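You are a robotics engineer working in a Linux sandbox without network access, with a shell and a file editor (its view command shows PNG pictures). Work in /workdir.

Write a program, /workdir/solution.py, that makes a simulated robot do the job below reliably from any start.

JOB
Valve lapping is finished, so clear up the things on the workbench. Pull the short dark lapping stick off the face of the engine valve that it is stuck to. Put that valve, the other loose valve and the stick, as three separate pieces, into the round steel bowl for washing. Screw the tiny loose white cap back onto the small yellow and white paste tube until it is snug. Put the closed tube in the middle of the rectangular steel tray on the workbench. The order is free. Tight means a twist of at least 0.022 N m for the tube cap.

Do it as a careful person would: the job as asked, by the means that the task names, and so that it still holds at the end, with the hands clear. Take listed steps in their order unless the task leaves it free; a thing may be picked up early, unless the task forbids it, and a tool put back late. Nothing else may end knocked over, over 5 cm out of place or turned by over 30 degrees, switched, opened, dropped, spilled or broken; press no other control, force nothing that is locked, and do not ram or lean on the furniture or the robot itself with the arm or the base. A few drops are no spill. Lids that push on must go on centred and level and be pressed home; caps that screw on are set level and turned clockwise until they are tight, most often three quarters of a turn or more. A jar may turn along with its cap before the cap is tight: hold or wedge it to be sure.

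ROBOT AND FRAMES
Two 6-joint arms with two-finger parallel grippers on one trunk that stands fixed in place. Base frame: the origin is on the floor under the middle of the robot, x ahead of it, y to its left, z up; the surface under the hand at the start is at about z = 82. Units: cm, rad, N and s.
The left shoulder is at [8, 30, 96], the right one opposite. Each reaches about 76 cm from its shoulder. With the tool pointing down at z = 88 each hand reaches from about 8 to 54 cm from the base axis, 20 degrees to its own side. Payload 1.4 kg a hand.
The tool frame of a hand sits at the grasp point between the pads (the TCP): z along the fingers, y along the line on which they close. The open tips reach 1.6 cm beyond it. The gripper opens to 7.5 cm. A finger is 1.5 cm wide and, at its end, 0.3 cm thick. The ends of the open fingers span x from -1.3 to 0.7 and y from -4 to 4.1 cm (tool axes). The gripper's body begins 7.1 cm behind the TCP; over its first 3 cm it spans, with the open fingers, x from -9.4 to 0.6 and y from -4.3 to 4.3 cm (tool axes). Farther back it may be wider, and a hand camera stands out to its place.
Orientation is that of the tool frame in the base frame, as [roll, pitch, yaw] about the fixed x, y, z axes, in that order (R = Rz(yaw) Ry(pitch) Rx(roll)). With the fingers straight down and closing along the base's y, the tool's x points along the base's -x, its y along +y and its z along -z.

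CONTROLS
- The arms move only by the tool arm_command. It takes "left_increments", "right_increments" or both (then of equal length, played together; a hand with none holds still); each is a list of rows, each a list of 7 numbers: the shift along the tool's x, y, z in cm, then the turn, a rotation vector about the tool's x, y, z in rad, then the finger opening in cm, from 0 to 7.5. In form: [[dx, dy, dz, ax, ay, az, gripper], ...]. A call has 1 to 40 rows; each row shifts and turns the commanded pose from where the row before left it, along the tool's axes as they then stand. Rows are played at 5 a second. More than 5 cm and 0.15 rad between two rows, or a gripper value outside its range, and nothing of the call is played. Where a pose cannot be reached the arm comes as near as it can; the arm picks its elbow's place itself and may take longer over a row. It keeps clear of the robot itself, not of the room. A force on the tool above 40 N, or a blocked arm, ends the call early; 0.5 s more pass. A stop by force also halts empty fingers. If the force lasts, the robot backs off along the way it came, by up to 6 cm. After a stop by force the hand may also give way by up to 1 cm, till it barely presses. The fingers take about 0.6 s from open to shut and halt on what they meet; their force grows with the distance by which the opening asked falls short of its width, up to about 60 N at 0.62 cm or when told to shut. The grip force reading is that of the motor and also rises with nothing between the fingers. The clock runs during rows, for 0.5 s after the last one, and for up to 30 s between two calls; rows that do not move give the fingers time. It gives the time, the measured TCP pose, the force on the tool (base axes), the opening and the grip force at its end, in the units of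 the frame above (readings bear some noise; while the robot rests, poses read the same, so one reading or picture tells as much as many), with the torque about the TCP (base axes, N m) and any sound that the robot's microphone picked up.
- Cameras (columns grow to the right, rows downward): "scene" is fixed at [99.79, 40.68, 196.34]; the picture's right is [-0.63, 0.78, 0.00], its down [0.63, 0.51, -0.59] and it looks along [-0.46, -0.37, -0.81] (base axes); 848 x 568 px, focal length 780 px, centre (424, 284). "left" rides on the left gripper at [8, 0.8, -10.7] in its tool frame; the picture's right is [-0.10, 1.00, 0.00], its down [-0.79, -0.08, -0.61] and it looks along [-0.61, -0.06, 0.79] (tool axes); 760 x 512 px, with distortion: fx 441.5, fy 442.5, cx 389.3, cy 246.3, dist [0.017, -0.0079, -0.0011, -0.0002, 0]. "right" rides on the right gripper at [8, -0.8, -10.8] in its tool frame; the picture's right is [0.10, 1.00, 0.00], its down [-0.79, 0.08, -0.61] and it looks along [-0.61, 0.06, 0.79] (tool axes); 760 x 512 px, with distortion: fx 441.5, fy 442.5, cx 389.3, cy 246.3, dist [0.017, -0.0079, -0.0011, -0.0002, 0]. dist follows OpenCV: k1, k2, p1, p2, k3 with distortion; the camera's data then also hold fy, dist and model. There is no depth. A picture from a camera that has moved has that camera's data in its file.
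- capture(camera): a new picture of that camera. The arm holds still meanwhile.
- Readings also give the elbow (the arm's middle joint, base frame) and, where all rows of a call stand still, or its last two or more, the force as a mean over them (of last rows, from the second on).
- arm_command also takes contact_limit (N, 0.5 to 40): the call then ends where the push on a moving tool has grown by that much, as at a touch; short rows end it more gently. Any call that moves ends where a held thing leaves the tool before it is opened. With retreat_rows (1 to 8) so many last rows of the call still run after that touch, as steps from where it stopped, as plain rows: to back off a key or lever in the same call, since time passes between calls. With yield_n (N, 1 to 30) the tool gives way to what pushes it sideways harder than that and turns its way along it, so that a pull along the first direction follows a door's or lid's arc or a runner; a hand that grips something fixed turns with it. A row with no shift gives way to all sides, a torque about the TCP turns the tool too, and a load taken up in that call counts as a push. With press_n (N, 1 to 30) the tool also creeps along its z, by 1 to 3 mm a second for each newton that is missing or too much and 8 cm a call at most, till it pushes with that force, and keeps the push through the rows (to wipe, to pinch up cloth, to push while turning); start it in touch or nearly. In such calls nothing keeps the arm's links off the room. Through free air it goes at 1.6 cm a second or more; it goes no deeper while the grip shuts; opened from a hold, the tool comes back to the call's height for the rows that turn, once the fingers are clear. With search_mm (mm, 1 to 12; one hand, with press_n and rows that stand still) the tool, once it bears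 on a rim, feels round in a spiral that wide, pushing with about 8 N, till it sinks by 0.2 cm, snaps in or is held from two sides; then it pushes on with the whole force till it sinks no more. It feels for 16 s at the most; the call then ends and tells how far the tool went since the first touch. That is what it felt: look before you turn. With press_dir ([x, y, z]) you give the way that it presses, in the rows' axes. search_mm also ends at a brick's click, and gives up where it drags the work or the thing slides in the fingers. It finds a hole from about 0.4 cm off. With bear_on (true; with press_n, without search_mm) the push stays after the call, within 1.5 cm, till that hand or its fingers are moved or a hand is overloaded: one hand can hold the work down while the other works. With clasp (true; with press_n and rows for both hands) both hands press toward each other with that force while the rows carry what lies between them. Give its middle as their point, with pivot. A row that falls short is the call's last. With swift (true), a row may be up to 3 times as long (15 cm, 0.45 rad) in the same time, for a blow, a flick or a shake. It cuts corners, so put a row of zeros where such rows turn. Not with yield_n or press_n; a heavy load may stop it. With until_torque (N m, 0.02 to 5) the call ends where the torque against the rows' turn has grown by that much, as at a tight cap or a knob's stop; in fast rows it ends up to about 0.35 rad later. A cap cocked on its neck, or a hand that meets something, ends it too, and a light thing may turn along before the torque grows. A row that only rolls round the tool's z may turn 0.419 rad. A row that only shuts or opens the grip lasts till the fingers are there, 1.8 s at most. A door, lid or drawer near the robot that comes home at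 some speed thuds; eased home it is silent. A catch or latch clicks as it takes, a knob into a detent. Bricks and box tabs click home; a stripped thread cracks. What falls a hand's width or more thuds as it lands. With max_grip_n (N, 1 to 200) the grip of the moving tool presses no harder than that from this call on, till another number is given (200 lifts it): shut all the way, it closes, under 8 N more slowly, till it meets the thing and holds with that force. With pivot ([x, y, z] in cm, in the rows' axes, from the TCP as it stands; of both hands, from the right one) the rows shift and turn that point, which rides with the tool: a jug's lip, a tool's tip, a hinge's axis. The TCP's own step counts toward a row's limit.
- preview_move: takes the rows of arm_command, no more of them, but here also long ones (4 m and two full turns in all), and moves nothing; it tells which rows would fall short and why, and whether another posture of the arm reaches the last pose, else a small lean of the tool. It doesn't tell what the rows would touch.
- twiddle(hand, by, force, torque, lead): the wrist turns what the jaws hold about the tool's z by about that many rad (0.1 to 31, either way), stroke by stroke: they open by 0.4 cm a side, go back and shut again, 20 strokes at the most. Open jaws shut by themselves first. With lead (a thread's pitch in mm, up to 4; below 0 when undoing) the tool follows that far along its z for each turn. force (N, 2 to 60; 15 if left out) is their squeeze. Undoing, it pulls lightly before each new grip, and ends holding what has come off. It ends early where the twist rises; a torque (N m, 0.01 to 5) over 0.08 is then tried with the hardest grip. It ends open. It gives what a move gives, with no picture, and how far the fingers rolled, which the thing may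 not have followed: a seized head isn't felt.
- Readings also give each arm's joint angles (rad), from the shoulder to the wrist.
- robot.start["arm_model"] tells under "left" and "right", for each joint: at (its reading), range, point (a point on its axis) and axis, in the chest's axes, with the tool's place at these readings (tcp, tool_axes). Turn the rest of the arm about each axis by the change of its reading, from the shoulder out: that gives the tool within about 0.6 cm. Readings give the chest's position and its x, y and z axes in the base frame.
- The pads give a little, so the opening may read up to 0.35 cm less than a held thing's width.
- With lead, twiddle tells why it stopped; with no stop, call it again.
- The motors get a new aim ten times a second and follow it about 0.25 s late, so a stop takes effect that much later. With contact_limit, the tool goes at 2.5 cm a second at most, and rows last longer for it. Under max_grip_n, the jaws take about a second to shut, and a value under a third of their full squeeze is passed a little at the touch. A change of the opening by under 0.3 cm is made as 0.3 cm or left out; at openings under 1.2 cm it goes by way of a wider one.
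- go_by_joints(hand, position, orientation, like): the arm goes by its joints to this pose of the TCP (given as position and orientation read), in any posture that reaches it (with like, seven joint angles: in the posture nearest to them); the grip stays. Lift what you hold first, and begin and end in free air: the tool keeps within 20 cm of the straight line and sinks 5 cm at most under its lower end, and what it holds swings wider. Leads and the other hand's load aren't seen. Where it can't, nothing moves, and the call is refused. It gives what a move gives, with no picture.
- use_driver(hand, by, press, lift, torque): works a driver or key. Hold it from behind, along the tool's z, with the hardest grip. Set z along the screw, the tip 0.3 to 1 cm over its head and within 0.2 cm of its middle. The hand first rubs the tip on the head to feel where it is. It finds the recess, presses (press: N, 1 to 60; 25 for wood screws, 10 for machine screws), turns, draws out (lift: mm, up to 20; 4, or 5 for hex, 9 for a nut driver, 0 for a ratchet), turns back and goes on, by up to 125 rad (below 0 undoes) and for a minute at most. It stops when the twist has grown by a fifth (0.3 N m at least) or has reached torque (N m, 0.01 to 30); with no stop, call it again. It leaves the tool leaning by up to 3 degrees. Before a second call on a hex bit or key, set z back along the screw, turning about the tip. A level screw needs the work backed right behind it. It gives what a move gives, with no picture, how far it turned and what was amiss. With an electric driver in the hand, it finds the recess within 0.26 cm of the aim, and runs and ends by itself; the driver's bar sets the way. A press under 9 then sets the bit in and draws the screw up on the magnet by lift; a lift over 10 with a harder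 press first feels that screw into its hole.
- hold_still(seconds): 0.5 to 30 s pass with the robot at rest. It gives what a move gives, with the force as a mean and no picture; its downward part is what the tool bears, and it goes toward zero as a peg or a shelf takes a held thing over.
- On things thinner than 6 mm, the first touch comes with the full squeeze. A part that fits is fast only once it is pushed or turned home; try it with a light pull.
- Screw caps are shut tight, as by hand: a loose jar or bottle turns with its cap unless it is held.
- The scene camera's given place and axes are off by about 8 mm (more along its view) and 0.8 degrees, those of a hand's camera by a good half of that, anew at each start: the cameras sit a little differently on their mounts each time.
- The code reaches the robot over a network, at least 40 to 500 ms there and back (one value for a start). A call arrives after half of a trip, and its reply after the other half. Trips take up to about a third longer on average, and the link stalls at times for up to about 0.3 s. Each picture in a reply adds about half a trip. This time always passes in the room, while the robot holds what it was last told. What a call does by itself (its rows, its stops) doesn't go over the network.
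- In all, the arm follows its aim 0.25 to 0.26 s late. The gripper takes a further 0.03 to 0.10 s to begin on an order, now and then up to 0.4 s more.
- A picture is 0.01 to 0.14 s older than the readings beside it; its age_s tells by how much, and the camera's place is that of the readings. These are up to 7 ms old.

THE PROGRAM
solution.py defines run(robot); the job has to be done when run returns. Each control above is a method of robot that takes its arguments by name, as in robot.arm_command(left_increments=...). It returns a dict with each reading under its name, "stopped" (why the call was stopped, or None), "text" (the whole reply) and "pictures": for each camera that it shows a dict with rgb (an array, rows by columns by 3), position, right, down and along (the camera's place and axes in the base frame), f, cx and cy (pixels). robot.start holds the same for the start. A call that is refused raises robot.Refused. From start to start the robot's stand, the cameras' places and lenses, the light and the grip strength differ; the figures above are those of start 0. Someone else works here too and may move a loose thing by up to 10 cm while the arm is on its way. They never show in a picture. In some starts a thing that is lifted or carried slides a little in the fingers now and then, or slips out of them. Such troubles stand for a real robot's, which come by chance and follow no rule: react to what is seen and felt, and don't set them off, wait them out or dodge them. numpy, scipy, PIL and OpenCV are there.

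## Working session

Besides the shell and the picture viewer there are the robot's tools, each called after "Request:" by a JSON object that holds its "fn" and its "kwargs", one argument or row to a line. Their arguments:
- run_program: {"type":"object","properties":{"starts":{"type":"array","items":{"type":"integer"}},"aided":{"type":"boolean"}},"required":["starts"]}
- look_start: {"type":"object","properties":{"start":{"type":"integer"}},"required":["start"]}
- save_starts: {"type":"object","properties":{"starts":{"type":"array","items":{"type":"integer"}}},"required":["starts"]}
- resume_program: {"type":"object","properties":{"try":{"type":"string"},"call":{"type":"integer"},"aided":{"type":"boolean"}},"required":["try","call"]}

Start 0 reads:
time: 0.0
left_position: [39.87, 29.93, 88.5]
left_orientation: [3.137, 0.007, 3.133]
left_wrist_force: [0.6, -0.8, 0.0]
left_ft_torque: [0.04, 0.0, -0.04]
left_width: 7.51
left_grasp_force: 0.0
left_joint angles: [0.005, 0.466, 0.0, 1.627, 1.04, 1.576, -0.003]
left_elbow: [19.9, 29.88, 119.6]
right_position: [39.33, -29.68, 88.46]
right_orientation: [3.131, -0.014, -3.131]
right_wrist_force: [-0.4, -0.3, -0.2]
right_ft_torque: [0.01, 0.0, -0.01]
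right_width: 7.51
right_grasp_force: 0.1
right_joint angles: [0.005, 0.468, 0.0, 1.63, 1.058, 1.56, -0.005]
right_elbow: [19.9, -29.89, 119.58]
chest position: [0.01, -0.01, 96.01]
chest axes: [[1.0, 0.0, 0.0], [0.0, 1.0, 0.0], [0.0, 0.0, 1.0]]
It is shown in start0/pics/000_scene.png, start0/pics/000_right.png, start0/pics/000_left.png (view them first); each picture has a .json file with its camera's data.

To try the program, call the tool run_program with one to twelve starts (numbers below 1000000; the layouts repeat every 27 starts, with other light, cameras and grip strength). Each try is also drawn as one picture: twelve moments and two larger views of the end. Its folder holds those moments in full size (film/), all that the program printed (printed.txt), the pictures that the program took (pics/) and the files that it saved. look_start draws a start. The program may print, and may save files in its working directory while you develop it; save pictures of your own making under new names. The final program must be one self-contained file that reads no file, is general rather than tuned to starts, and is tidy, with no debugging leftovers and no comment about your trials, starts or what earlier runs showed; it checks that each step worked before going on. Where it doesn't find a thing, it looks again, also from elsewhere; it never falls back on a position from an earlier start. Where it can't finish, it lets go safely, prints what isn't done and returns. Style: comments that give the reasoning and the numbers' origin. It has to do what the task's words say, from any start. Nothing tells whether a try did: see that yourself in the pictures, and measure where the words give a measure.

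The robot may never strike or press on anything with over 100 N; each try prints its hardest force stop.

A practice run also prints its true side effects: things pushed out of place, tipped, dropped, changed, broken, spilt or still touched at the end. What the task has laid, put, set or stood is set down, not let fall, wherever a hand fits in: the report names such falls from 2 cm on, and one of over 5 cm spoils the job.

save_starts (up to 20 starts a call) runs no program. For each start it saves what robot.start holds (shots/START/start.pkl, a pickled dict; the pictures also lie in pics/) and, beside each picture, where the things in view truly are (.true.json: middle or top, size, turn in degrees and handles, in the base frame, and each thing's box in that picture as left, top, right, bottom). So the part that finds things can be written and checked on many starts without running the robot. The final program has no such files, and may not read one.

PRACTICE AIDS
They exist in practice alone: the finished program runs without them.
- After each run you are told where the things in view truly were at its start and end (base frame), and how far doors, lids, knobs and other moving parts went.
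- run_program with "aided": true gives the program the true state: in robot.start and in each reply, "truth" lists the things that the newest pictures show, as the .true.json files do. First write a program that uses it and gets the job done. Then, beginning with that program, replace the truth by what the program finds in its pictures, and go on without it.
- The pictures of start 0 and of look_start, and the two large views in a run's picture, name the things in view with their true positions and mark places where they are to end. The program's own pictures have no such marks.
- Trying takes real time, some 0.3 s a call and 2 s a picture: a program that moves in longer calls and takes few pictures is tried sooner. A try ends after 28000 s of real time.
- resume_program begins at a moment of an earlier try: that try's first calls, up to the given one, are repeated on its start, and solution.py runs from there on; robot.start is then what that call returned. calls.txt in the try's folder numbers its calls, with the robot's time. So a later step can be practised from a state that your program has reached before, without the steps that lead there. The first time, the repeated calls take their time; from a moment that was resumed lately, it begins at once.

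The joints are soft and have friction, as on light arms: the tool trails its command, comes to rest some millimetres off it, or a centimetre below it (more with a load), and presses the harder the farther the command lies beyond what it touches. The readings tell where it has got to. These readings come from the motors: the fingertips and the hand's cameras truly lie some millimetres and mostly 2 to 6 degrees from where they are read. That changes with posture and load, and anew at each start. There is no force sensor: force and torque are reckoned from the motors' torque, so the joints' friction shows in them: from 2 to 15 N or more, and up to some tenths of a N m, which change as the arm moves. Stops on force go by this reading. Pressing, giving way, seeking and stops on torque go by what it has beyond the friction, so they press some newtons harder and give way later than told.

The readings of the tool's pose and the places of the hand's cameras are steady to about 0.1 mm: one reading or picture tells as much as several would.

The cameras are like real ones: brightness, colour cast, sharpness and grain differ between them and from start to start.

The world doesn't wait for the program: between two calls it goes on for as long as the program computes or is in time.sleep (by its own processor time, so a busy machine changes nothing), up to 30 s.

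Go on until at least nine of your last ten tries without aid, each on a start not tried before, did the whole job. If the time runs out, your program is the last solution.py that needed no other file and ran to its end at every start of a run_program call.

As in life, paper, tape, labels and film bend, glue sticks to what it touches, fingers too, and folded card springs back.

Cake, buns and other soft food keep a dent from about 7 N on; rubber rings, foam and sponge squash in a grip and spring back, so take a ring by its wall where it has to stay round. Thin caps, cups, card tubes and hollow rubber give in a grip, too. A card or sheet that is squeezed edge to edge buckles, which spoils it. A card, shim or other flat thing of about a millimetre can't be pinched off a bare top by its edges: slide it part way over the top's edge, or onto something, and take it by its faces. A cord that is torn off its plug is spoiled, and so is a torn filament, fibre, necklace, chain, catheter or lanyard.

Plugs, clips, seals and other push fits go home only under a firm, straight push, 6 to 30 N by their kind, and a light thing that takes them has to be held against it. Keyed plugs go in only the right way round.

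```bash
cd /workdir; ls -laR . | head -50; for f in start0/pics/*.json; do echo $f; cat $f; echo; done; nproc; free -g; python3 -c "import cv2, numpy, scipy, sys; print(cv2.__version__, numpy.__version__, scipy.__version__, sys.version)"; pip list 2>/dev/null
```

```text
.:
total 16
drwxr-xr-x  4 agent agent 4096 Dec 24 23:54 .
drwxr-xr-x 22 root  root  4096 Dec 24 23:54 ..
drwxr-xr-x  2 agent agent 4096 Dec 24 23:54 pics
drwxr-xr-x  3 agent agent 4096 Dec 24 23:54 start0

./pics:
total 8
drwxr-xr-x 2 agent agent 4096 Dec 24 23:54 .
drwxr-xr-x 4 agent agent 4096 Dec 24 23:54 ..

./start0:
total 12
drwxr-xr-x 3 agent agent 4096 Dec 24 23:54 .
drwxr-xr-x 4 agent agent 4096 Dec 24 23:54 ..
drwxr-xr-x 2 agent agent 4096 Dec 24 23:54 pics

./start0/pics:
total 1640
drwxr-xr-x 2 agent agent   4096 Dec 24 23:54 .
drwxr-xr-x 3 agent agent   4096 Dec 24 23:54 ..
-rw-r--r-- 1 agent agent    274 Jan  1  1970 000_left.json
-rw-r--r-- 1 agent agent 452585 Jan  1  1970 000_left.png
-rw-r--r-- 1 agent agent    273 Jan  1  1970 000_right.json
-rw-r--r-- 1 agent agent 540536 Jan  1  1970 000_right.png
-rw-r--r-- 1 agent agent    191 Jan  1  1970 000_scene.json
-rw-r--r-- 1 agent agent 662757 Jan  1  1970 000_scene.png
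start0/pics/000_left.json
{"position": [31.81, 30.71, 99.16], "right": [0.106, 0.9944, 0.0053], "down": [0.7809, -0.0865, 0.6186], "along": [0.6155, -0.0615, -0.7858], "f": 441.5, "cx": 389.3, "cy": 246.3, "fy": 442.5, "dist": [0.017, -0.0079, -0.0011, -0.0002, 0], "model": "radial", "age_s": 0.016}
start0/pics/000_right.json
{"position": [31.41, -30.76, 99.38], "right": [-0.109, 0.994, 0.0105], "down": [0.7947, 0.0808, 0.6017], "along": [0.5971, 0.0739, -0.7987], "f": 441.5, "cx": 389.3, "cy": 246.3, "fy": 442.5, "dist": [0.017, -0.0079, -0.0011, -0.0002, 0], "model": "radial", "age_s": 0.044}
start0/pics/000_scene.json
{"position": [99.79, 40.68, 196.34], "right": [-0.627, 0.779, 0.0], "down": [0.629, 0.5063, -0.59], "along": [-0.4596, -0.3699, -0.8074], "f": 780.3, "cx": 424.0, "cy": 284.0, "age_s": 0.042}
2
               total        used        free      shared  buff/cache   available
Mem:               3           0           3           0           0           3
Swap:              0           0           0
4.12.0 2.3.5 1.16.1 3.13.15 (main, Aug  5 2026, 12:25:43) [GCC 15.3.0]
```

View /workdir/start0/pics/000_scene.png

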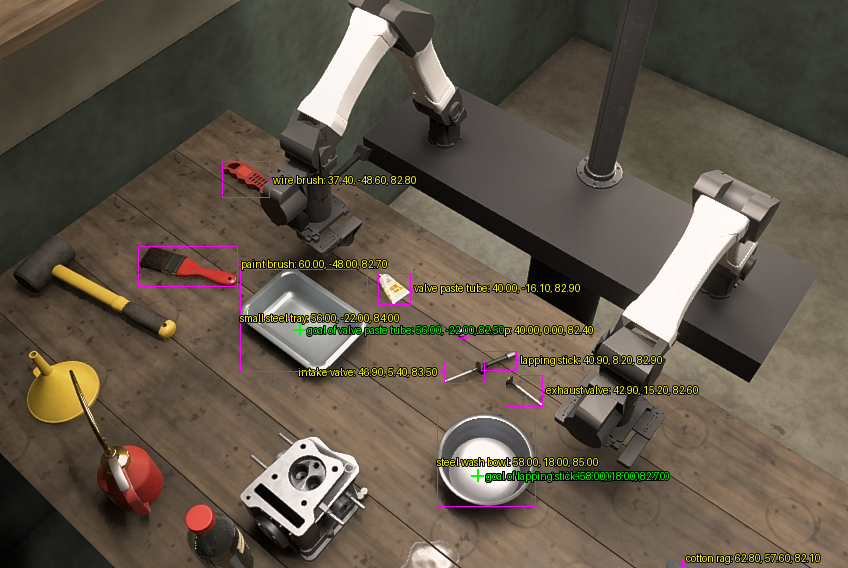

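View /workdir/start0/pics/000_right.png

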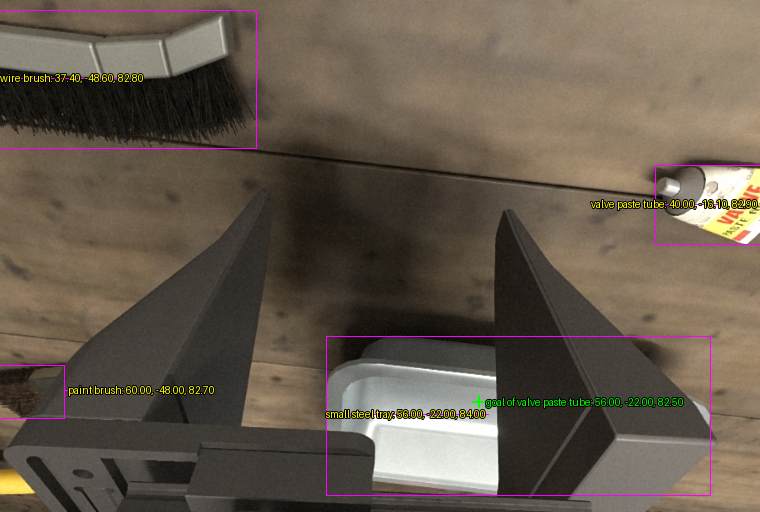

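View /workdir/start0/pics/000_left.png

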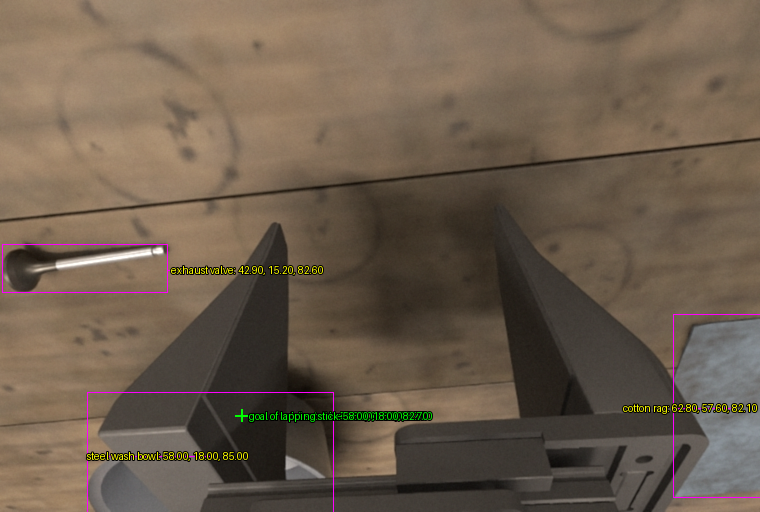

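Request:
{"fn": "save_starts", "kwargs": {
  "starts": [0,1,2,3,4,5,6,7,8,9,10,11,12,13,14,15,16,17,18,19]
}}

```text
shots/0: start.pkl, pics/000_scene.true.json, pics/000_right.true.json, pics/000_left.true.json
shots/1: start.pkl, pics/000_scene.true.json, pics/000_right.true.json, pics/000_left.true.json
shots/2: start.pkl, pics/000_scene.true.json, pics/000_right.true.json, pics/000_left.true.json
shots/3: start.pkl, pics/000_scene.true.json, pics/000_right.true.json, pics/000_left.true.json
shots/4: start.pkl, pics/000_scene.true.json, pics/000_right.true.json, pics/000_left.true.json
shots/5: start.pkl, pics/000_scene.true.json, pics/000_right.true.json, pics/000_left.true.json
shots/6: start.pkl, pics/000_scene.true.json, pics/000_right.true.json, pics/000_left.true.json
shots/7: start.pkl, pics/000_scene.true.json, pics/000_right.true.json, pics/000_left.true.json
shots/8: start.pkl, pics/000_scene.true.json, pics/000_right.true.json, pics/000_left.true.json
shots/9: start.pkl, pics/000_scene.true.json, pics/000_right.true.json, pics/000_left.true.json
shots/10: start.pkl, pics/000_scene.true.json, pics/000_right.true.json, pics/000_left.true.json
shots/11: start.pkl, pics/000_scene.true.json, pics/000_right.true.json, pics/000_left.true.json
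shots/12: start.pkl, pics/000_scene.true.json, pics/000_right.true.json, pics/000_left.true.json
shots/13: start.pkl, pics/000_scene.true.json, pics/000_right.true.json, pics/000_left.true.json
shots/14: start.pkl, pics/000_scene.true.json, pics/000_right.true.json, pics/000_left.true.json
shots/15: start.pkl, pics/000_scene.true.json, pics/000_right.true.json, pics/000_left.true.json
shots/16: start.pkl, pics/000_scene.true.json, pics/000_right.true.json, pics/000_left.true.json
shots/17: start.pkl, pics/000_scene.true.json, pics/000_right.true.json, pics/000_left.true.json
shots/18: start.pkl, pics/000_scene.true.json, pics/000_right.true.json, pics/000_left.true.json
shots/19: start.pkl, pics/000_scene.true.json, pics/000_right.true.json, pics/000_left.true.json
```

Request:
{"fn": "save_starts", "kwargs": {
  "starts": [20,21,22,23,24,25,26,27,28,29,30,31,32,33,34,35,36,37,38,39]
}}

```text
shots/20: start.pkl, pics/000_scene.true.json, pics/000_right.true.json, pics/000_left.true.json
shots/21: start.pkl, pics/000_scene.true.json, pics/000_right.true.json, pics/000_left.true.json
shots/22: start.pkl, pics/000_scene.true.json, pics/000_right.true.json, pics/000_left.true.json
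shots/23: start.pkl, pics/000_scene.true.json, pics/000_right.true.json, pics/000_left.true.json
shots/24: start.pkl, pics/000_scene.true.json, pics/000_right.true.json, pics/000_left.true.json
shots/25: start.pkl, pics/000_scene.true.json, pics/000_right.true.json, pics/000_left.true.json
shots/26: start.pkl, pics/000_scene.true.json, pics/000_right.true.json, pics/000_left.true.json
shots/27: start.pkl, pics/000_scene.true.json, pics/000_right.true.json, pics/000_left.true.json
shots/28: start.pkl, pics/000_scene.true.json, pics/000_right.true.json, pics/000_left.true.json
shots/29: start.pkl, pics/000_scene.true.json, pics/000_right.true.json, pics/000_left.true.json
shots/30: start.pkl, pics/000_scene.true.json, pics/000_right.true.json, pics/000_left.true.json
shots/31: start.pkl, pics/000_scene.true.json, pics/000_right.true.json, pics/000_left.true.json
shots/32: start.pkl, pics/000_scene.true.json, pics/000_right.true.json, pics/000_left.true.json
shots/33: start.pkl, pics/000_scene.true.json, pics/000_right.true.json, pics/000_left.true.json
shots/34: start.pkl, pics/000_scene.true.json, pics/000_right.true.json, pics/000_left.true.json
shots/35: start.pkl, pics/000_scene.true.json, pics/000_right.true.json, pics/000_left.true.json
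shots/36: start.pkl, pics/000_scene.true.json, pics/000_right.true.json, pics/000_left.true.json
shots/37: start.pkl, pics/000_scene.true.json, pics/000_right.true.json, pics/000_left.true.json
shots/38: start.pkl, pics/000_scene.true.json, pics/000_right.true.json, pics/000_left.true.json
shots/39: start.pkl, pics/000_scene.true.json, pics/000_right.true.json, pics/000_left.true.json
```

```bash
cd /workdir; ls -R shots/0; cat shots/0/pics/000_scene.true.json; echo; cat shots/0/pics/000_left.true.json; python3 -c "
import pickle
s=pickle.load(open('shots/0/start.pkl','rb'))
for k,v in s.items():
    if k=='pictures':
        for c,p in v.items(): print(c,{a:(b if a!='rgb' else b.shape) for a,b in p.items()})
    else: print(k,repr(v))
"
```

```text
shots/0:
pics
start.pkl

shots/0/pics:
000_left.json
000_left.png
000_left.true.json
000_right.json
000_right.png
000_right.true.json
000_scene.json
000_scene.png
000_scene.true.json
{"time_s": 0.0, "things": [{"name": "intake valve", "centre": [46.9, 5.4, 83.5], "size": [2.5, 2.5, 6.8], "yaw": -90.0, "tilt": 95, "foot_top_z": [81.8, 85.3], "box": [444, 361, 484, 383]}, {"name": "steel wash bowl", "centre": [58.0, 18.0, 85.0], "size": [14.6, 14.2, 6.0], "yaw": -90.0, "tilt": 0, "foot_top_z": [82.0, 88.0], "box": [437, 413, 535, 506]}, {"name": "exhaust valve", "centre": [42.9, 15.2, 82.6], "size": [2.1, 2.1, 6.8], "yaw": 148.0, "tilt": 83, "foot_top_z": [81.0, 84.3], "box": [505, 375, 542, 406]}, {"name": "lapping stick", "centre": [40.9, 8.2, 82.9], "size": [1.8, 1.8, 6.6], "yaw": -90.0, "tilt": 95, "foot_top_z": [81.6, 84.3], "box": [481, 351, 516, 370]}, {"name": "valve paste tube", "centre": [40.0, -16.1, 82.9], "size": [1.9, 3.9, 6.2], "yaw": 90.0, "tilt": 87, "foot_top_z": [81.8, 84.0], "box": [378, 273, 410, 304]}, {"name":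 "small steel tray", "centre": [56.0, -22.0, 84.0], "size": [20.0, 13.5, 4.0], "yaw": -90.0, "tilt": 0, "foot_top_z": [82.0, 86.0], "box": [240, 269, 367, 371]}, {"name": "wire brush", "centre": [37.4, -48.6, 82.8], "size": [25.9, 5.2, 1.7], "yaw": -90.0, "tilt": 0, "foot_top_z": [82.0, 83.7], "box": [222, 161, 269, 197]}, {"name": "paint brush", "centre": [60.0, -48.0, 82.7], "size": [18.7, 4.3, 1.4], "yaw": -70.0, "tilt": 0, "foot_top_z": [82.0, 83.4], "handles": [[58.1, -42.9, 82.6]], "box": [138, 246, 237, 286]}, {"name": "tube cap", "centre": [40.0, 0.0, 82.4], "size": [1.5, 1.4, 0.9], "yaw": -90.0, "tilt": 0, "foot_top_z": [82.0, 82.9], "box": [457, 328, 466, 338]}, {"name": "cotton rag", "centre": [62.8, 57.6, 82.1], "corners": [[73.9, 46.8, 82.1], [73.5, 68.8, 82.2], [52.0, 68.3, 82.2], [52.1, 46.7, 82.2]], "top_z": 83.1, "own_corners": [[52.0, 68.3, 82.2], [52.1, 46.7, 82.2], [73.9, 46.8, 82.1], [73.5, 68.8, 82.2]], "lies_open": 0.98, "box": [665, 559, 682, 568]}]}
{"time_s": 0.0, "things": [{"name": "intake valve", "centre": [46.9, 5.4, 83.5], "size": [2.5, 2.5, 6.8], "yaw": -90.0, "tilt": 95, "foot_top_z": [81.8, 85.3]}, {"name": "steel wash bowl", "centre": [58.0, 18.0, 85.0], "size": [14.6, 14.2, 6.0], "yaw": -90.0, "tilt": 0, "foot_top_z": [82.0, 88.0], "box": [87, 392, 333, 515]}, {"name": "exhaust valve", "centre": [42.9, 15.2, 82.6], "size": [2.1, 2.1, 6.8], "yaw": 148.0, "tilt": 83, "foot_top_z": [81.0, 84.3], "box": [2, 244, 167, 292]}, {"name": "lapping stick", "centre": [40.9, 8.2, 82.9], "size": [1.8, 1.8, 6.6], "yaw": -90.0, "tilt": 95, "foot_top_z": [81.6, 84.3]}, {"name": "valve paste tube", "centre": [40.0, -16.1, 82.9], "size": [1.9, 3.9, 6.2], "yaw": 90.0, "tilt": 87, "foot_top_z": [81.8, 84.0]}, {"name": "small steel tray", "centre": [56.0, -22.0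, 84.0], "size": [20.0, 13.5, 4.0], "yaw": -90.0, "tilt": 0, "foot_top_z": [82.0, 86.0]}, {"name": "wire brush", "centre": [37.4, -48.6, 82.8], "size": [25.9, 5.2, 1.7], "yaw": -90.0, "tilt": 0, "foot_top_z": [82.0, 83.7]}, {"name": "paint brush", "centre": [60.0, -48.0, 82.7], "size": [18.7, 4.3, 1.4], "yaw": -70.0, "tilt": 0, "foot_top_z": [82.0, 83.4], "handles": [[58.1, -42.9, 82.6]]}, {"name": "tube cap", "centre": [40.0, 0.0, 82.4], "size": [1.5, 1.4, 0.9], "yaw": -90.0, "tilt": 0, "foot_top_z": [82.0, 82.9]}, {"name": "cotton rag", "centre": [62.8, 57.6, 82.1], "corners": [[73.9, 46.8, 82.1], [73.5, 68.8, 82.2], [52.0, 68.3, 82.2], [52.1, 46.7, 82.2]], "top_z": 83.1, "own_corners": [[52.0, 68.3, 82.2], [52.1, 46.7, 82.2], [73.9, 46.8, 82.1], [73.5, 68.8, 82.2]], "lies_open": 0.98, "box": [673, 314, 788, 497]}]}stopped None
text 'time: 0.0\nleft_position: [39.87, 29.93, 88.5]\nleft_orientation: [3.137, 0.007, 3.133]\nleft_wrist_force: [0.6, -0.8, 0.0]\nleft_ft_torque: [0.04, 0.0, -0.04]\nleft_width: 7.51\nleft_grasp_force: 0.0\nleft_joint angles: [0.005, 0.466, 0.0, 1.627, 1.04, 1.576, -0.003]\nleft_elbow: [19.9, 29.88, 119.6]\nright_position: [39.33, -29.68, 88.46]\nright_orientation: [3.131, -0.014, -3.131]\nright_wrist_force: [-0.4, -0.3, -0.2]\nright_ft_torque: [0.01, 0.0, -0.01]\nright_width: 7.51\nright_grasp_force: 0.1\nright_joint angles: [0.005, 0.468, 0.0, 1.63, 1.058, 1.56, -0.005]\nright_elbow: [19.9, -29.89, 119.58]\nchest position: [0.01, -0.01, 96.01]\nchest axes: [[1.0, 0.0, 0.0], [0.0, 1.0, 0.0], [0.0, 0.0, 1.0]]'
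time 0.0
left_position [39.87, 29.93, 88.5]
left_orientation [3.137, 0.007, 3.133]
left_wrist_force [0.6, -0.8, 0.0]
left_ft_torque [0.04, 0.0, -0.04]
left_width 7.51
left_grasp_force 0.0
left_joint angles [0.005, 0.466, 0.0, 1.627, 1.04, 1.576, -0.003]
left_elbow [19.9, 29.88, 119.6]
right_position [39.33, -29.68, 88.46]
right_orientation [3.131, -0.014, -3.131]
right_wrist_force [-0.4, -0.3, -0.2]
right_ft_torque [0.01, 0.0, -0.01]
right_width 7.51
right_grasp_force 0.1
right_joint angles [0.005, 0.468, 0.0, 1.63, 1.058, 1.56, -0.005]
right_elbow [19.9, -29.89, 119.58]
chest position [0.01, -0.01, 96.01]
chest axes [[1.0, 0.0, 0.0], [0.0, 1.0, 0.0], [0.0, 0.0, 1.0]]
scene {'position': array([ 99.79,  40.68, 196.34]), 'right': array([-0.627,  0.779,  0.   ]), 'down': array([ 0.629 ,  0.5063, -0.59  ]), 'along': array([-0.4596, -0.3699, -0.8074]), 'f': 780.3, 'cx': 424.0, 'cy': 284.0, 'age_s': 0.042, 'rgb': (568, 848, 3)}
right {'position': array([ 31.41, -30.76,  99.38]), 'right': array([-0.109 ,  0.994 ,  0.0105]), 'down': array([0.7947, 0.0808, 0.6017]), 'along': array([ 0.5971,  0.0739, -0.7987]), 'f': 441.5, 'cx': 389.3, 'cy': 246.3, 'fy': 442.5, 'dist': array([ 0.017 , -0.0079, -0.0011, -0.0002,  0.    ]), 'model': 'radial', 'age_s': 0.044, 'rgb': (512, 760, 3)}
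left {'position': array([31.81, 30.71, 99.16]), 'right': array([0.106 , 0.9944, 0.0053]), 'down': array([ 0.7809, -0.0865,  0.6186]), 'along': array([ 0.6155, -0.0615, -0.7858]), 'f': 441.5, 'cx': 389.3, 'cy': 246.3, 'fy': 442.5, 'dist': array([ 0.017 , -0.0079, -0.0011, -0.0002,  0.    ]), 'model': 'radial', 'age_s': 0.016, 'rgb': (512, 760, 3)}
arm_model {'left': {'at': [0.00489, 0.46618, 0.0, 1.62665, 1.04091, 1.57568, -0.00436], 'range': [[-2.58309, 3.01942], [-1.53589, 2.05949], [0.0, 0.0], [0.03491, 3.05433], [-1.53589, 1.53589], [0.03491, 3.10669], [-2.05949, 2.05949]], 'point': [[6.0, 30.0, -4.09], [8.0, 29.99, 0.0], [8.0, 29.99, 0.0], [19.87, 29.93, 23.58], [44.1, 29.81, 16.57], [48.1, 29.79, 9.2], [44.18, 29.83, 5.64]], 'axis': [[0.0, 0.0, -1.0], [0.0049, 1.0, 0.0], [0.0, 0.0, 0.0], [0.0049, 1.0, 0.0], [0.0049, 1.0, 0.0], [1.0, -0.0049, 0.0079], [-0.0079, -0.0049, 1.0]], 'slides': [False, False, False, False, False, False, False], 'tcp': [39.89, 29.94, -7.5], 'tool_axes': [[-0.9999, 0.0092, -0.0078], [0.0091, 0.9999, 0.005], [0.0079, 0.0049, -1.0]]}, 'right': {'at': [0.00541, 0.4674, 0.0, 1.63066, 1.05819, 1.5612, -0.00541], 'range': [[-2.58309, 3.01942], [-1.53589, 2.05949], [0.0, 0.0], [0.03491, 3.05433], [-1.53589, 1.53589], [0.03491, 3.10669], [-2.05949, 2.05949]], 'point': [[6.0, -30.0, -4.09], [8.0, -29.99, 0.0], [8.0, -29.99, 0.0], [19.9, -29.92, 23.57], [44.09, -29.79, 16.42], [47.93, -29.77, 8.96], [43.92, -29.76, 5.49]], 'axis': [[0.0, 0.0, 1.0], [-0.0054, 1.0, 0.0], [0.0, 0.0, 0.0], [-0.0054, 1.0, 0.0], [-0.0054, 1.0, 0.0], [-0.9999, -0.0054, 0.0149], [-0.0149, 0.0095, -0.9998]], 'slides': [False, False, False, False, False, False, False], 'tcp': [39.33, -29.68, -7.54], 'tool_axes': [[-0.9998, -0.0109, 0.0148], [-0.0107, 0.9999, 0.0097], [-0.0149, 0.0095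, -0.9998]]}}
```

```bash
cd /workdir; python3 -c "
import json,pickle
import numpy as np
for i in range(40):
    t=json.load(open(f'shots/{i}/pics/000_scene.true.json'))
    s=pickle.load(open(f'shots/{i}/start.pkl','rb'))
    print('---',i,s['left_position'],s['right_position'],s['chest position'],s['pictures']['scene']['position'],s['pictures']['scene']['f'])
    for th in t['things']:
        if any(k in th['name'] for k in ['valve','stick','cap','tray','bowl']):
            print('   ',th['name'],th['centre'],th.get('size'),th.get('yaw'),th.get('tilt'),th.get('foot_top_z'),th.get('box'))
    print('    others:',[(th['name'],th['centre'][:2]) for th in t['things'] if not any(k in th['name'] for k in ['valve','stick','cap','tray','bowl'])])
" > /tmp/all.txt; head -130 /tmp/all.txt
```

```text
--- 0 [39.87, 29.93, 88.5] [39.33, -29.68, 88.46] [0.01, -0.01, 96.01] [ 99.79  40.68 196.34] 780.3
    intake valve [46.9, 5.4, 83.5] [2.5, 2.5, 6.8] -90.0 95 [81.8, 85.3] [444, 361, 484, 383]
    steel wash bowl [58.0, 18.0, 85.0] [14.6, 14.2, 6.0] -90.0 0 [82.0, 88.0] [437, 413, 535, 506]
    exhaust valve [42.9, 15.2, 82.6] [2.1, 2.1, 6.8] 148.0 83 [81.0, 84.3] [505, 375, 542, 406]
    lapping stick [40.9, 8.2, 82.9] [1.8, 1.8, 6.6] -90.0 95 [81.6, 84.3] [481, 351, 516, 370]
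    valve paste tube [40.0, -16.1, 82.9] [1.9, 3.9, 6.2] 90.0 87 [81.8, 84.0] [378, 273, 410, 304]
    small steel tray [56.0, -22.0, 84.0] [20.0, 13.5, 4.0] -90.0 0 [82.0, 86.0] [240, 269, 367, 371]
    tube cap [40.0, 0.0, 82.4] [1.5, 1.4, 0.9] -90.0 0 [82.0, 82.9] [457, 328, 466, 338]
    others: [('wire brush', [37.4, -48.6]), ('paint brush', [60.0, -48.0]), ('cotton rag', [62.8, 57.6])]
--- 1 [39.77, 29.65, 88.5] [39.74, -29.95, 88.42] [0.01, -0.0, 96.01] [119.66  10.45 194.05] 780.3
    intake valve [51.9, 5.4, 83.5] [2.5, 2.5, 6.8] -90.0 95 [81.8, 85.3] [477, 358, 508, 391]
    steel wash bowl [63.0, 18.0, 85.0] [14.6, 14.2, 6.0] -90.0 0 [82.0, 88.0] [514, 398, 613, 490]
    exhaust valve [47.9, 15.2, 82.6] [2.1, 2.1, 6.8] 148.0 83 [81.0, 84.3] [531, 359, 573, 377]
    lapping stick [45.9, 8.2, 82.9] [1.8, 1.8, 6.6] -90.0 95 [81.6, 84.3] [502, 337, 526, 363]
    valve paste tube [45.0, -16.1, 82.9] [1.9, 3.9, 6.2] 90.0 87 [81.8, 84.0] [358, 311, 395, 338]
    small steel tray [61.0, -22.0, 84.0] [20.0, 13.5, 4.0] -90.0 0 [82.0, 86.0] [242, 340, 380, 432]
    tube cap [45.0, 0.0, 82.4] [1.5, 1.4, 0.9] -90.0 0 [82.0, 82.9] [461, 335, 470, 345]
    others: [('wire brush', [42.4, -48.6]), ('paint brush', [65.0, -48.0]), ('cotton rag', [67.8, 57.6])]
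--- 2 [39.75, 29.98, 88.45] [39.78, -30.23, 88.42] [0.0, -0.02, 96.0] [ 54.72 -43.96 166.24] 638.7
    intake valve [51.9, 15.4, 83.5] [2.5, 2.5, 6.8] -90.0 95 [81.8, 85.3] [492, 239, 533, 268]
    steel wash bowl [63.0, 28.0, 85.0] [14.6, 14.2, 6.0] -90.0 0 [82.0, 88.0] [556, 161, 649, 242]
    exhaust valve [47.9, 25.2, 82.6] [2.1, 2.1, 6.8] 148.0 83 [81.0, 84.3] [491, 193, 508, 226]
    lapping stick [45.9, 18.2, 82.9] [1.8, 1.8, 6.6] -90.0 95 [81.6, 84.3] [463, 223, 496, 248]
    valve paste tube [45.0, -6.1, 82.9] [1.9, 3.9, 6.2] 90.0 87 [81.8, 84.0] [421, 347, 455, 386]
    small steel tray [61.0, -12.0, 84.0] [20.0, 13.5, 4.0] -90.0 0 [82.0, 86.0] [476, 353, 600, 517]
    tube cap [45.0, 10.0, 82.4] [1.5, 1.4, 0.9] -90.0 0 [82.0, 82.9] [457, 272, 467, 283]
    others: [('wire brush', [42.4, -38.6]), ('paint brush', [65.0, -38.0])]
--- 3 [39.62, 30.06, 88.47] [39.72, -30.06, 88.41] [0.0, 0.01, 96.01] [ 94.21 -45.8  142.54] 661.6
    intake valve [46.9, 10.4, 83.5] [2.5, 2.5, 6.8] -90.0 95 [81.8, 85.3] [489, 273, 517, 307]
    steel wash bowl [58.0, 23.0, 85.0] [14.6, 14.2, 6.0] -90.0 0 [82.0, 88.0] [577, 239, 686, 323]
    exhaust valve [42.9, 20.2, 82.6] [2.1, 2.1, 6.8] 148.0 83 [81.0, 84.3] [510, 251, 546, 271]
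    lapping stick [40.9, 13.2, 82.9] [1.8, 1.8, 6.6] -90.0 95 [81.6, 84.3] [478, 255, 496, 277]
    valve paste tube [40.0, -11.1, 82.9] [1.9, 3.9, 6.2] 90.0 87 [81.8, 84.0] [332, 328, 382, 353]
    small steel tray [56.0, -17.0, 84.0] [20.0, 13.5, 4.0] -90.0 0 [82.0, 86.0] [295, 352, 495, 506]
    tube cap [40.0, 5.0, 82.4] [1.5, 1.4, 0.9] -90.0 0 [82.0, 82.9] [439, 286, 450, 297]
    others: [('wire brush', [37.4, -43.6]), ('paint brush', [60.0, -43.0]), ('cotton rag', [62.8, 62.6])]
--- 4 [39.35, 30.28, 88.9] [39.76, -30.05, 88.44] [-0.01, -0.0, 96.0] [ 74.98  46.69 161.86] 632.6
    intake valve [51.9, 10.4, 83.5] [2.5, 2.5, 6.8] -90.0 95 [81.8, 85.3] [392, 379, 442, 397]
    steel wash bowl [63.0, 23.0, 85.0] [14.6, 14.2, 6.0] -90.0 0 [82.0, 88.0] [335, 440, 459, 563]
    exhaust valve [47.9, 20.2, 82.6] [2.1, 2.1, 6.8] 148.0 83 [81.0, 84.3] [461, 406, 498, 454]
    lapping stick [45.9, 13.2, 82.9] [1.8, 1.8, 6.6] -90.0 95 [81.6, 84.3] [441, 379, 487, 393]
    valve paste tube [45.0, -11.1, 82.9] [1.9, 3.9, 6.2] 90.0 87 [81.8, 84.0] [368, 257, 397, 293]
    small steel tray [61.0, -17.0, 84.0] [20.0, 13.5, 4.0] -90.0 0 [82.0, 86.0] [207, 228, 333, 342]
    tube cap [45.0, 5.0, 82.4] [1.5, 1.4, 0.9] -90.0 0 [82.0, 82.9] [430, 338, 440, 349]
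    others: [('wire brush', [42.4, -43.6]), ('paint brush', [65.0, -43.0]), ('cotton rag', [67.8, 62.6])]
--- 5 [39.75, 30.16, 88.43] [39.73, -30.19, 88.41] [0.01, -0.02, 95.99] [ 91.2   40.7  154.86] 744.6
    intake valve [46.9, 5.4, 83.5] [2.5, 2.5, 6.8] -90.0 95 [81.8, 85.3] [431, 389, 488, 415]
    steel wash bowl [58.0, 18.0, 85.0] [14.6, 14.2, 6.0] -90.0 0 [82.0, 88.0] [411, 451, 557, 568]
    exhaust valve [42.9, 15.2, 82.6] [2.1, 2.1, 6.8] 148.0 83 [81.0, 84.3] [516, 411, 568, 456]
    lapping stick [40.9, 8.2, 82.9] [1.8, 1.8, 6.6] -90.0 95 [81.6, 84.3] [486, 382, 533, 403]
    valve paste tube [40.0, -16.1, 82.9] [1.9, 3.9, 6.2] 90.0 87 [81.8, 84.0] [359, 283, 397, 320]
    small steel tray [56.0, -22.0, 84.0] [20.0, 13.5, 4.0] -90.0 0 [82.0, 86.0] [172, 267, 335, 388]
    tube cap [40.0, 0.0, 82.4] [1.5, 1.4, 0.9] -90.0 0 [82.0, 82.9] [455, 351, 466, 364]
    others: [('wire brush', [37.4, -48.6]), ('paint brush', [60.0, -48.0]), ('cotton rag', [62.8, 57.6])]
--- 6 [39.67, 30.04, 88.45] [39.74, -30.32, 88.44] [-0.01, 0.0, 96.0] [ 62.89 -48.57 169.23] 607.2
    intake valve [51.9, 5.4, 83.5] [2.5, 2.5, 6.8] -90.0 95 [81.8, 85.3] [480, 243, 516, 274]
    steel wash bowl [63.0, 18.0, 85.0] [14.6, 14.2, 6.0] -90.0 0 [82.0, 88.0] [549, 179, 638, 258]
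    exhaust valve [47.9, 15.2, 82.6] [2.1, 2.1, 6.8] 148.0 83 [81.0, 84.3] [485, 199, 506, 230]
    lapping stick [45.9, 8.2, 82.9] [1.8, 1.8, 6.6] -90.0 95 [81.6, 84.3] [457, 224, 486, 250]
    valve paste tube [45.0, -16.1, 82.9] [1.9, 3.9, 6.2] 90.0 87 [81.8, 84.0] [392, 336, 427, 371]
    small steel tray [61.0, -22.0, 84.0] [20.0, 13.5, 4.0] -90.0 0 [82.0, 86.0] [422, 354, 555, 511]
    tube cap [45.0, 0.0, 82.4] [1.5, 1.4, 0.9] -90.0 0 [82.0, 82.9] [444, 269, 453, 279]
    others: [('wire brush', [42.4, -48.6]), ('paint brush', [65.0, -48.0]), ('cotton rag', [67.8, 57.6])]
--- 7 [39.59, 30.09, 88.64] [39.82, -29.99, 88.55] [-0.01, -0.01, 96.0] [ 84.   -38.12 158.57] 608.0
    intake valve [51.9, 15.4, 83.5] [2.5, 2.5, 6.8] -90.0 95 [81.8, 85.3] [497, 253, 525, 288]
    steel wash bowl [63.0, 28.0, 85.0] [14.6, 14.2, 6.0] -90.0 0 [82.0, 88.0] [576, 214, 673, 296]
    exhaust valve [47.9, 25.2, 82.6] [2.1, 2.1, 6.8] 148.0 83 [81.0, 84.3] [512, 221, 543, 245]
    lapping stick [45.9, 18.2, 82.9] [1.8, 1.8, 6.6] -90.0 95 [81.6, 84.3] [483, 231, 503, 257]
    valve paste tube [45.0, -6.1, 82.9] [1.9, 3.9, 6.2] 90.0 87 [81.8, 84.0] [366, 317, 409, 345]
    small steel tray [61.0, -12.0, 84.0] [20.0, 13.5, 4.0] -90.0 0 [82.0, 86.0] [352, 348, 519, 505]
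    tube cap [45.0, 10.0, 82.4] [1.5, 1.4, 0.9] -90.0 0 [82.0, 82.9] [452, 268, 462, 278]
    others: [('wire brush', [42.4, -38.6]), ('paint brush', [65.0, -38.0])]
--- 8 [39.69, 30.05, 89.07] [39.79, -30.1, 88.76] [-0.0, 0.0, 96.01] [ 60.62 -46.34 165.61] 613.4
    intake valve [46.9, 10.4, 83.5] [2.5, 2.5, 6.8] -90.0 95 [81.8, 85.3] [495, 242, 530, 274]
    steel wash bowl [58.0, 23.0, 85.0] [14.6, 14.2, 6.0] -90.0 0 [82.0, 88.0] [566, 179, 658, 260]
    exhaust valve [42.9, 20.2, 82.6] [2.1, 2.1, 6.8] 148.0 83 [81.0, 84.3] [500, 199, 523, 230]
    lapping stick [40.9, 13.2, 82.9] [1.8, 1.8, 6.6] -90.0 95 [81.6, 84.3] [472, 223, 500, 248]
    valve paste tube [40.0, -11.1, 82.9] [1.9, 3.9, 6.2] 90.0 87 [81.8, 84.0] [400, 333, 437, 368]
    small steel tray [56.0, -17.0, 84.0] [20.0, 13.5, 4.0] -90.0 0 [82.0, 86.0] [429, 352, 569, 514]
    tube cap [40.0, 5.0, 82.4] [1.5, 1.4, 0.9] -90.0 0 [82.0, 82.9] [456, 268, 466, 278]
    others: [('wire brush', [37.4, -43.6]), ('paint brush', [60.0, -43.0]), ('cotton rag', [62.8, 62.6])]
--- 9 [39.68, 29.97, 88.52] [39.57, -30.13, 88.46] [0.01, -0.01, 96.0] [ 92.74 -15.96 165.98] 640.1
    intake valve [51.9, 10.4, 83.5] [2.5, 2.5, 6.8] -90.0 95 [81.8, 85.3] [487, 299, 503, 342]
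    steel wash bowl [63.0, 23.0, 85.0] [14.6, 14.2, 6.0] -90.0 0 [82.0, 88.0] [560, 298, 666, 394]
    exhaust valve [47.9, 20.2, 82.6] [2.1, 2.1, 6.8] 148.0 83 [81.0, 84.3] [518, 278, 560, 296]
    lapping stick [45.9, 13.2, 82.9] [1.8, 1.8, 6.6] -90.0 95 [81.6, 84.3] [491, 269, 499, 299]
    valve paste tube [45.0, -11.1, 82.9] [1.9, 3.9, 6.2] 90.0 87 [81.8, 84.0] [324, 320, 367, 342]
    small steel tray [61.0, -17.0, 84.0] [20.0, 13.5, 4.0] -90.0 0 [82.0, 86.0] [253, 371, 418, 506]
    tube cap [45.0, 5.0, 82.4] [1.5, 1.4, 0.9] -90.0 0 [82.0, 82.9] [440, 295, 449, 306]
    others: [('wire brush', [42.4, -43.6]), ('paint brush', [65.0, -43.0]), ('cotton rag', [67.8, 62.6])]
--- 10 [39.9, 29.97, 88.51] [39.69, -30.17, 88.41] [-0.0, -0.01, 96.0] [124.83  -8.1  185.65] 780.3
    intake valve [46.9, 5.4, 83.5] [2.5, 2.5, 6.8] -90.0 95 [81.8, 85.3] [466, 328, 488, 363]
    steel wash bowl [58.0, 18.0, 85.0] [14.6, 14.2, 6.0] -90.0 0 [82.0, 88.0] [517, 347, 613, 433]
    exhaust valve [42.9, 15.2, 82.6] [2.1, 2.1, 6.8] 148.0 83 [81.0, 84.3] [508, 322, 548, 335]
    lapping stick [40.9, 8.2, 82.9] [1.8, 1.8, 6.6] -90.0 95 [81.6, 84.3] [480, 306, 496, 331]
    valve paste tube [40.0, -16.1, 82.9] [1.9, 3.9, 6.2] 90.0 87 [81.8, 84.0] [327, 316, 364, 337]
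    small steel tray [56.0, -22.0, 84.0] [20.0, 13.5, 4.0] -90.0 0 [82.0, 86.0] [236, 356, 370, 434]
    tube cap [40.0, 0.0, 82.4] [1.5, 1.4, 0.9] -90.0 0 [82.0, 82.9] [434, 316, 443, 326]
    others: [('wire brush', [37.4, -48.6]), ('paint brush', [60.0, -48.0]), ('cotton rag', [62.8, 57.6])]
--- 11 [39.96, 29.72, 88.55] [39.77, -29.91, 88.44] [0.01, 0.01, 96.02] [ 90.41 -43.98 158.68] 604.1
    intake valve [51.9, 5.4, 83.5] [2.5, 2.5, 6.8] -90.0 95 [81.8, 85.3] [478, 276, 502, 311]
    steel wash bowl [63.0, 18.0, 85.0] [14.6, 14.2, 6.0] -90.0 0 [82.0, 88.0] [555, 245, 650, 326]
    exhaust valve [47.9, 15.2, 82.6] [2.1, 2.1, 6.8] 148.0 83 [81.0, 84.3] [497, 248, 529, 270]
    lapping stick [45.9, 8.2, 82.9] [1.8, 1.8, 6.6] -90.0 95 [81.6, 84.3] [469, 254, 486, 279]
    valve paste tube [45.0, -16.1, 82.9] [1.9, 3.9, 6.2] 90.0 87 [81.8, 84.0] [342, 331, 385, 356]
    small steel tray [61.0, -22.0, 84.0] [20.0, 13.5, 4.0] -90.0 0 [82.0, 86.0] [315, 363, 480, 513]
    tube cap [45.0, 0.0, 82.4] [1.5, 1.4, 0.9] -90.0 0 [82.0, 82.9] [435, 288, 444, 298]
    others: [('wire brush', [42.4, -48.6]), ('paint brush', [65.0, -48.0]), ('cotton rag', [67.8, 57.6])]
--- 12 [39.74, 30.27, 88.65] [39.87, -30.05, 88.55] [0.01, 0.0, 96.02] [ 63.93 -49.96 159.09] 630.3
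    intake valve [51.9, 15.4, 83.5] [2.5, 2.5, 6.8] -90.0 95 [81.8, 85.3] [493, 241, 532, 271]
    steel wash bowl [63.0, 28.0, 85.0] [14.6, 14.2, 6.0] -90.0 0 [82.0, 88.0] [561, 175, 654, 253]
    exhaust valve [47.9, 25.2, 82.6] [2.1, 2.1, 6.8] 148.0 83 [81.0, 84.3] [496, 202, 515, 231]
    lapping stick [45.9, 18.2, 82.9] [1.8, 1.8, 6.6] -90.0 95 [81.6, 84.3] [467, 226, 497, 249]
    valve paste tube [45.0, -6.1, 82.9] [1.9, 3.9, 6.2] 90.0 87 [81.8, 84.0] [407, 336, 444, 371]
    small steel tray [61.0, -12.0, 84.0] [20.0, 13.5, 4.0] -90.0 0 [82.0, 86.0] [448, 346, 587, 508]
    tube cap [45.0, 10.0, 82.4] [1.5, 1.4, 0.9] -90.0 0 [82.0, 82.9] [456, 269, 465, 280]
    others: [('wire brush', [42.4, -38.6]), ('paint brush', [65.0, -38.0])]
--- 13 [39.64, 30.3, 88.59] [39.75, -30.3, 88.45] [0.0, -0.0, 96.01] [ 95.88 -42.19 144.09] 657.6
    intake valve [46.9, 10.4, 83.5] [2.5, 2.5, 6.8] -90.0 95 [81.8, 85.3] [484, 278, 510, 314]
    steel wash bowl [58.0, 23.0, 85.0] [14.6, 14.2, 6.0] -90.0 0 [82.0, 88.0] [571, 247, 683, 334]
    exhaust valve [42.9, 20.2, 82.6] [2.1, 2.1, 6.8] 148.0 83 [81.0, 84.3] [507, 256, 545, 276]
    lapping stick [40.9, 13.2, 82.9] [1.8, 1.8, 6.6] -90.0 95 [81.6, 84.3] [475, 259, 491, 281]
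    valve paste tube [40.0, -11.1, 82.9] [1.9, 3.9, 6.2] 90.0 87 [81.8, 84.0] [321, 330, 371, 354]
    small steel tray [56.0, -17.0, 84.0] [20.0, 13.5, 4.0] -90.0 0 [82.0, 86.0] [274, 357, 475, 511]
    tube cap [40.0, 5.0, 82.4] [1.5, 1.4, 0.9] -90.0 0 [82.0, 82.9] [433, 290, 444, 300]
    others: [('wire brush', [37.4, -43.6]), ('paint brush', [60.0, -43.0]), ('cotton rag', [62.8, 62.6])]
--- 14 [39.86, 30.07, 88.53] [39.38, -30.29, 88.46] [0.0, -0.0, 96.0] [ 68.65 -48.55 162.87] 611.4
    intake valve [51.9, 10.4, 83.5] [2.5, 2.5, 6.8] -90.0 95 [81.8, 85.3] [495, 247, 529, 279]
    steel wash bowl [63.0, 23.0, 85.0] [14.6, 14.2, 6.0] -90.0 0 [82.0, 88.0] [566, 189, 657, 268]
    exhaust valve [47.9, 20.2, 82.6] [2.1, 2.1, 6.8] 148.0 83 [81.0, 84.3] [501, 208, 524, 236]
```

```bash
cd /workdir; mkdir -p dev; python3 -c "
import cv2, numpy as np
for k in range(0,27,9):
    ims=[cv2.resize(cv2.imread(f'shots/{i}/pics/000_scene.png'),None,fx=0.75,fy=0.75,interpolation=cv2.INTER_AREA) for i in range(k,k+9)]
    for j,im in enumerate(ims): cv2.putText(im,str(k+j),(5,25),0,0.9,(0,255,255),2)
    cv2.imwrite(f'dev/m{k}.png',np.vstack([np.hstack(ims[r*3:r*3+3]) for r in range(3)]))
"
```

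```text
(no output)
```

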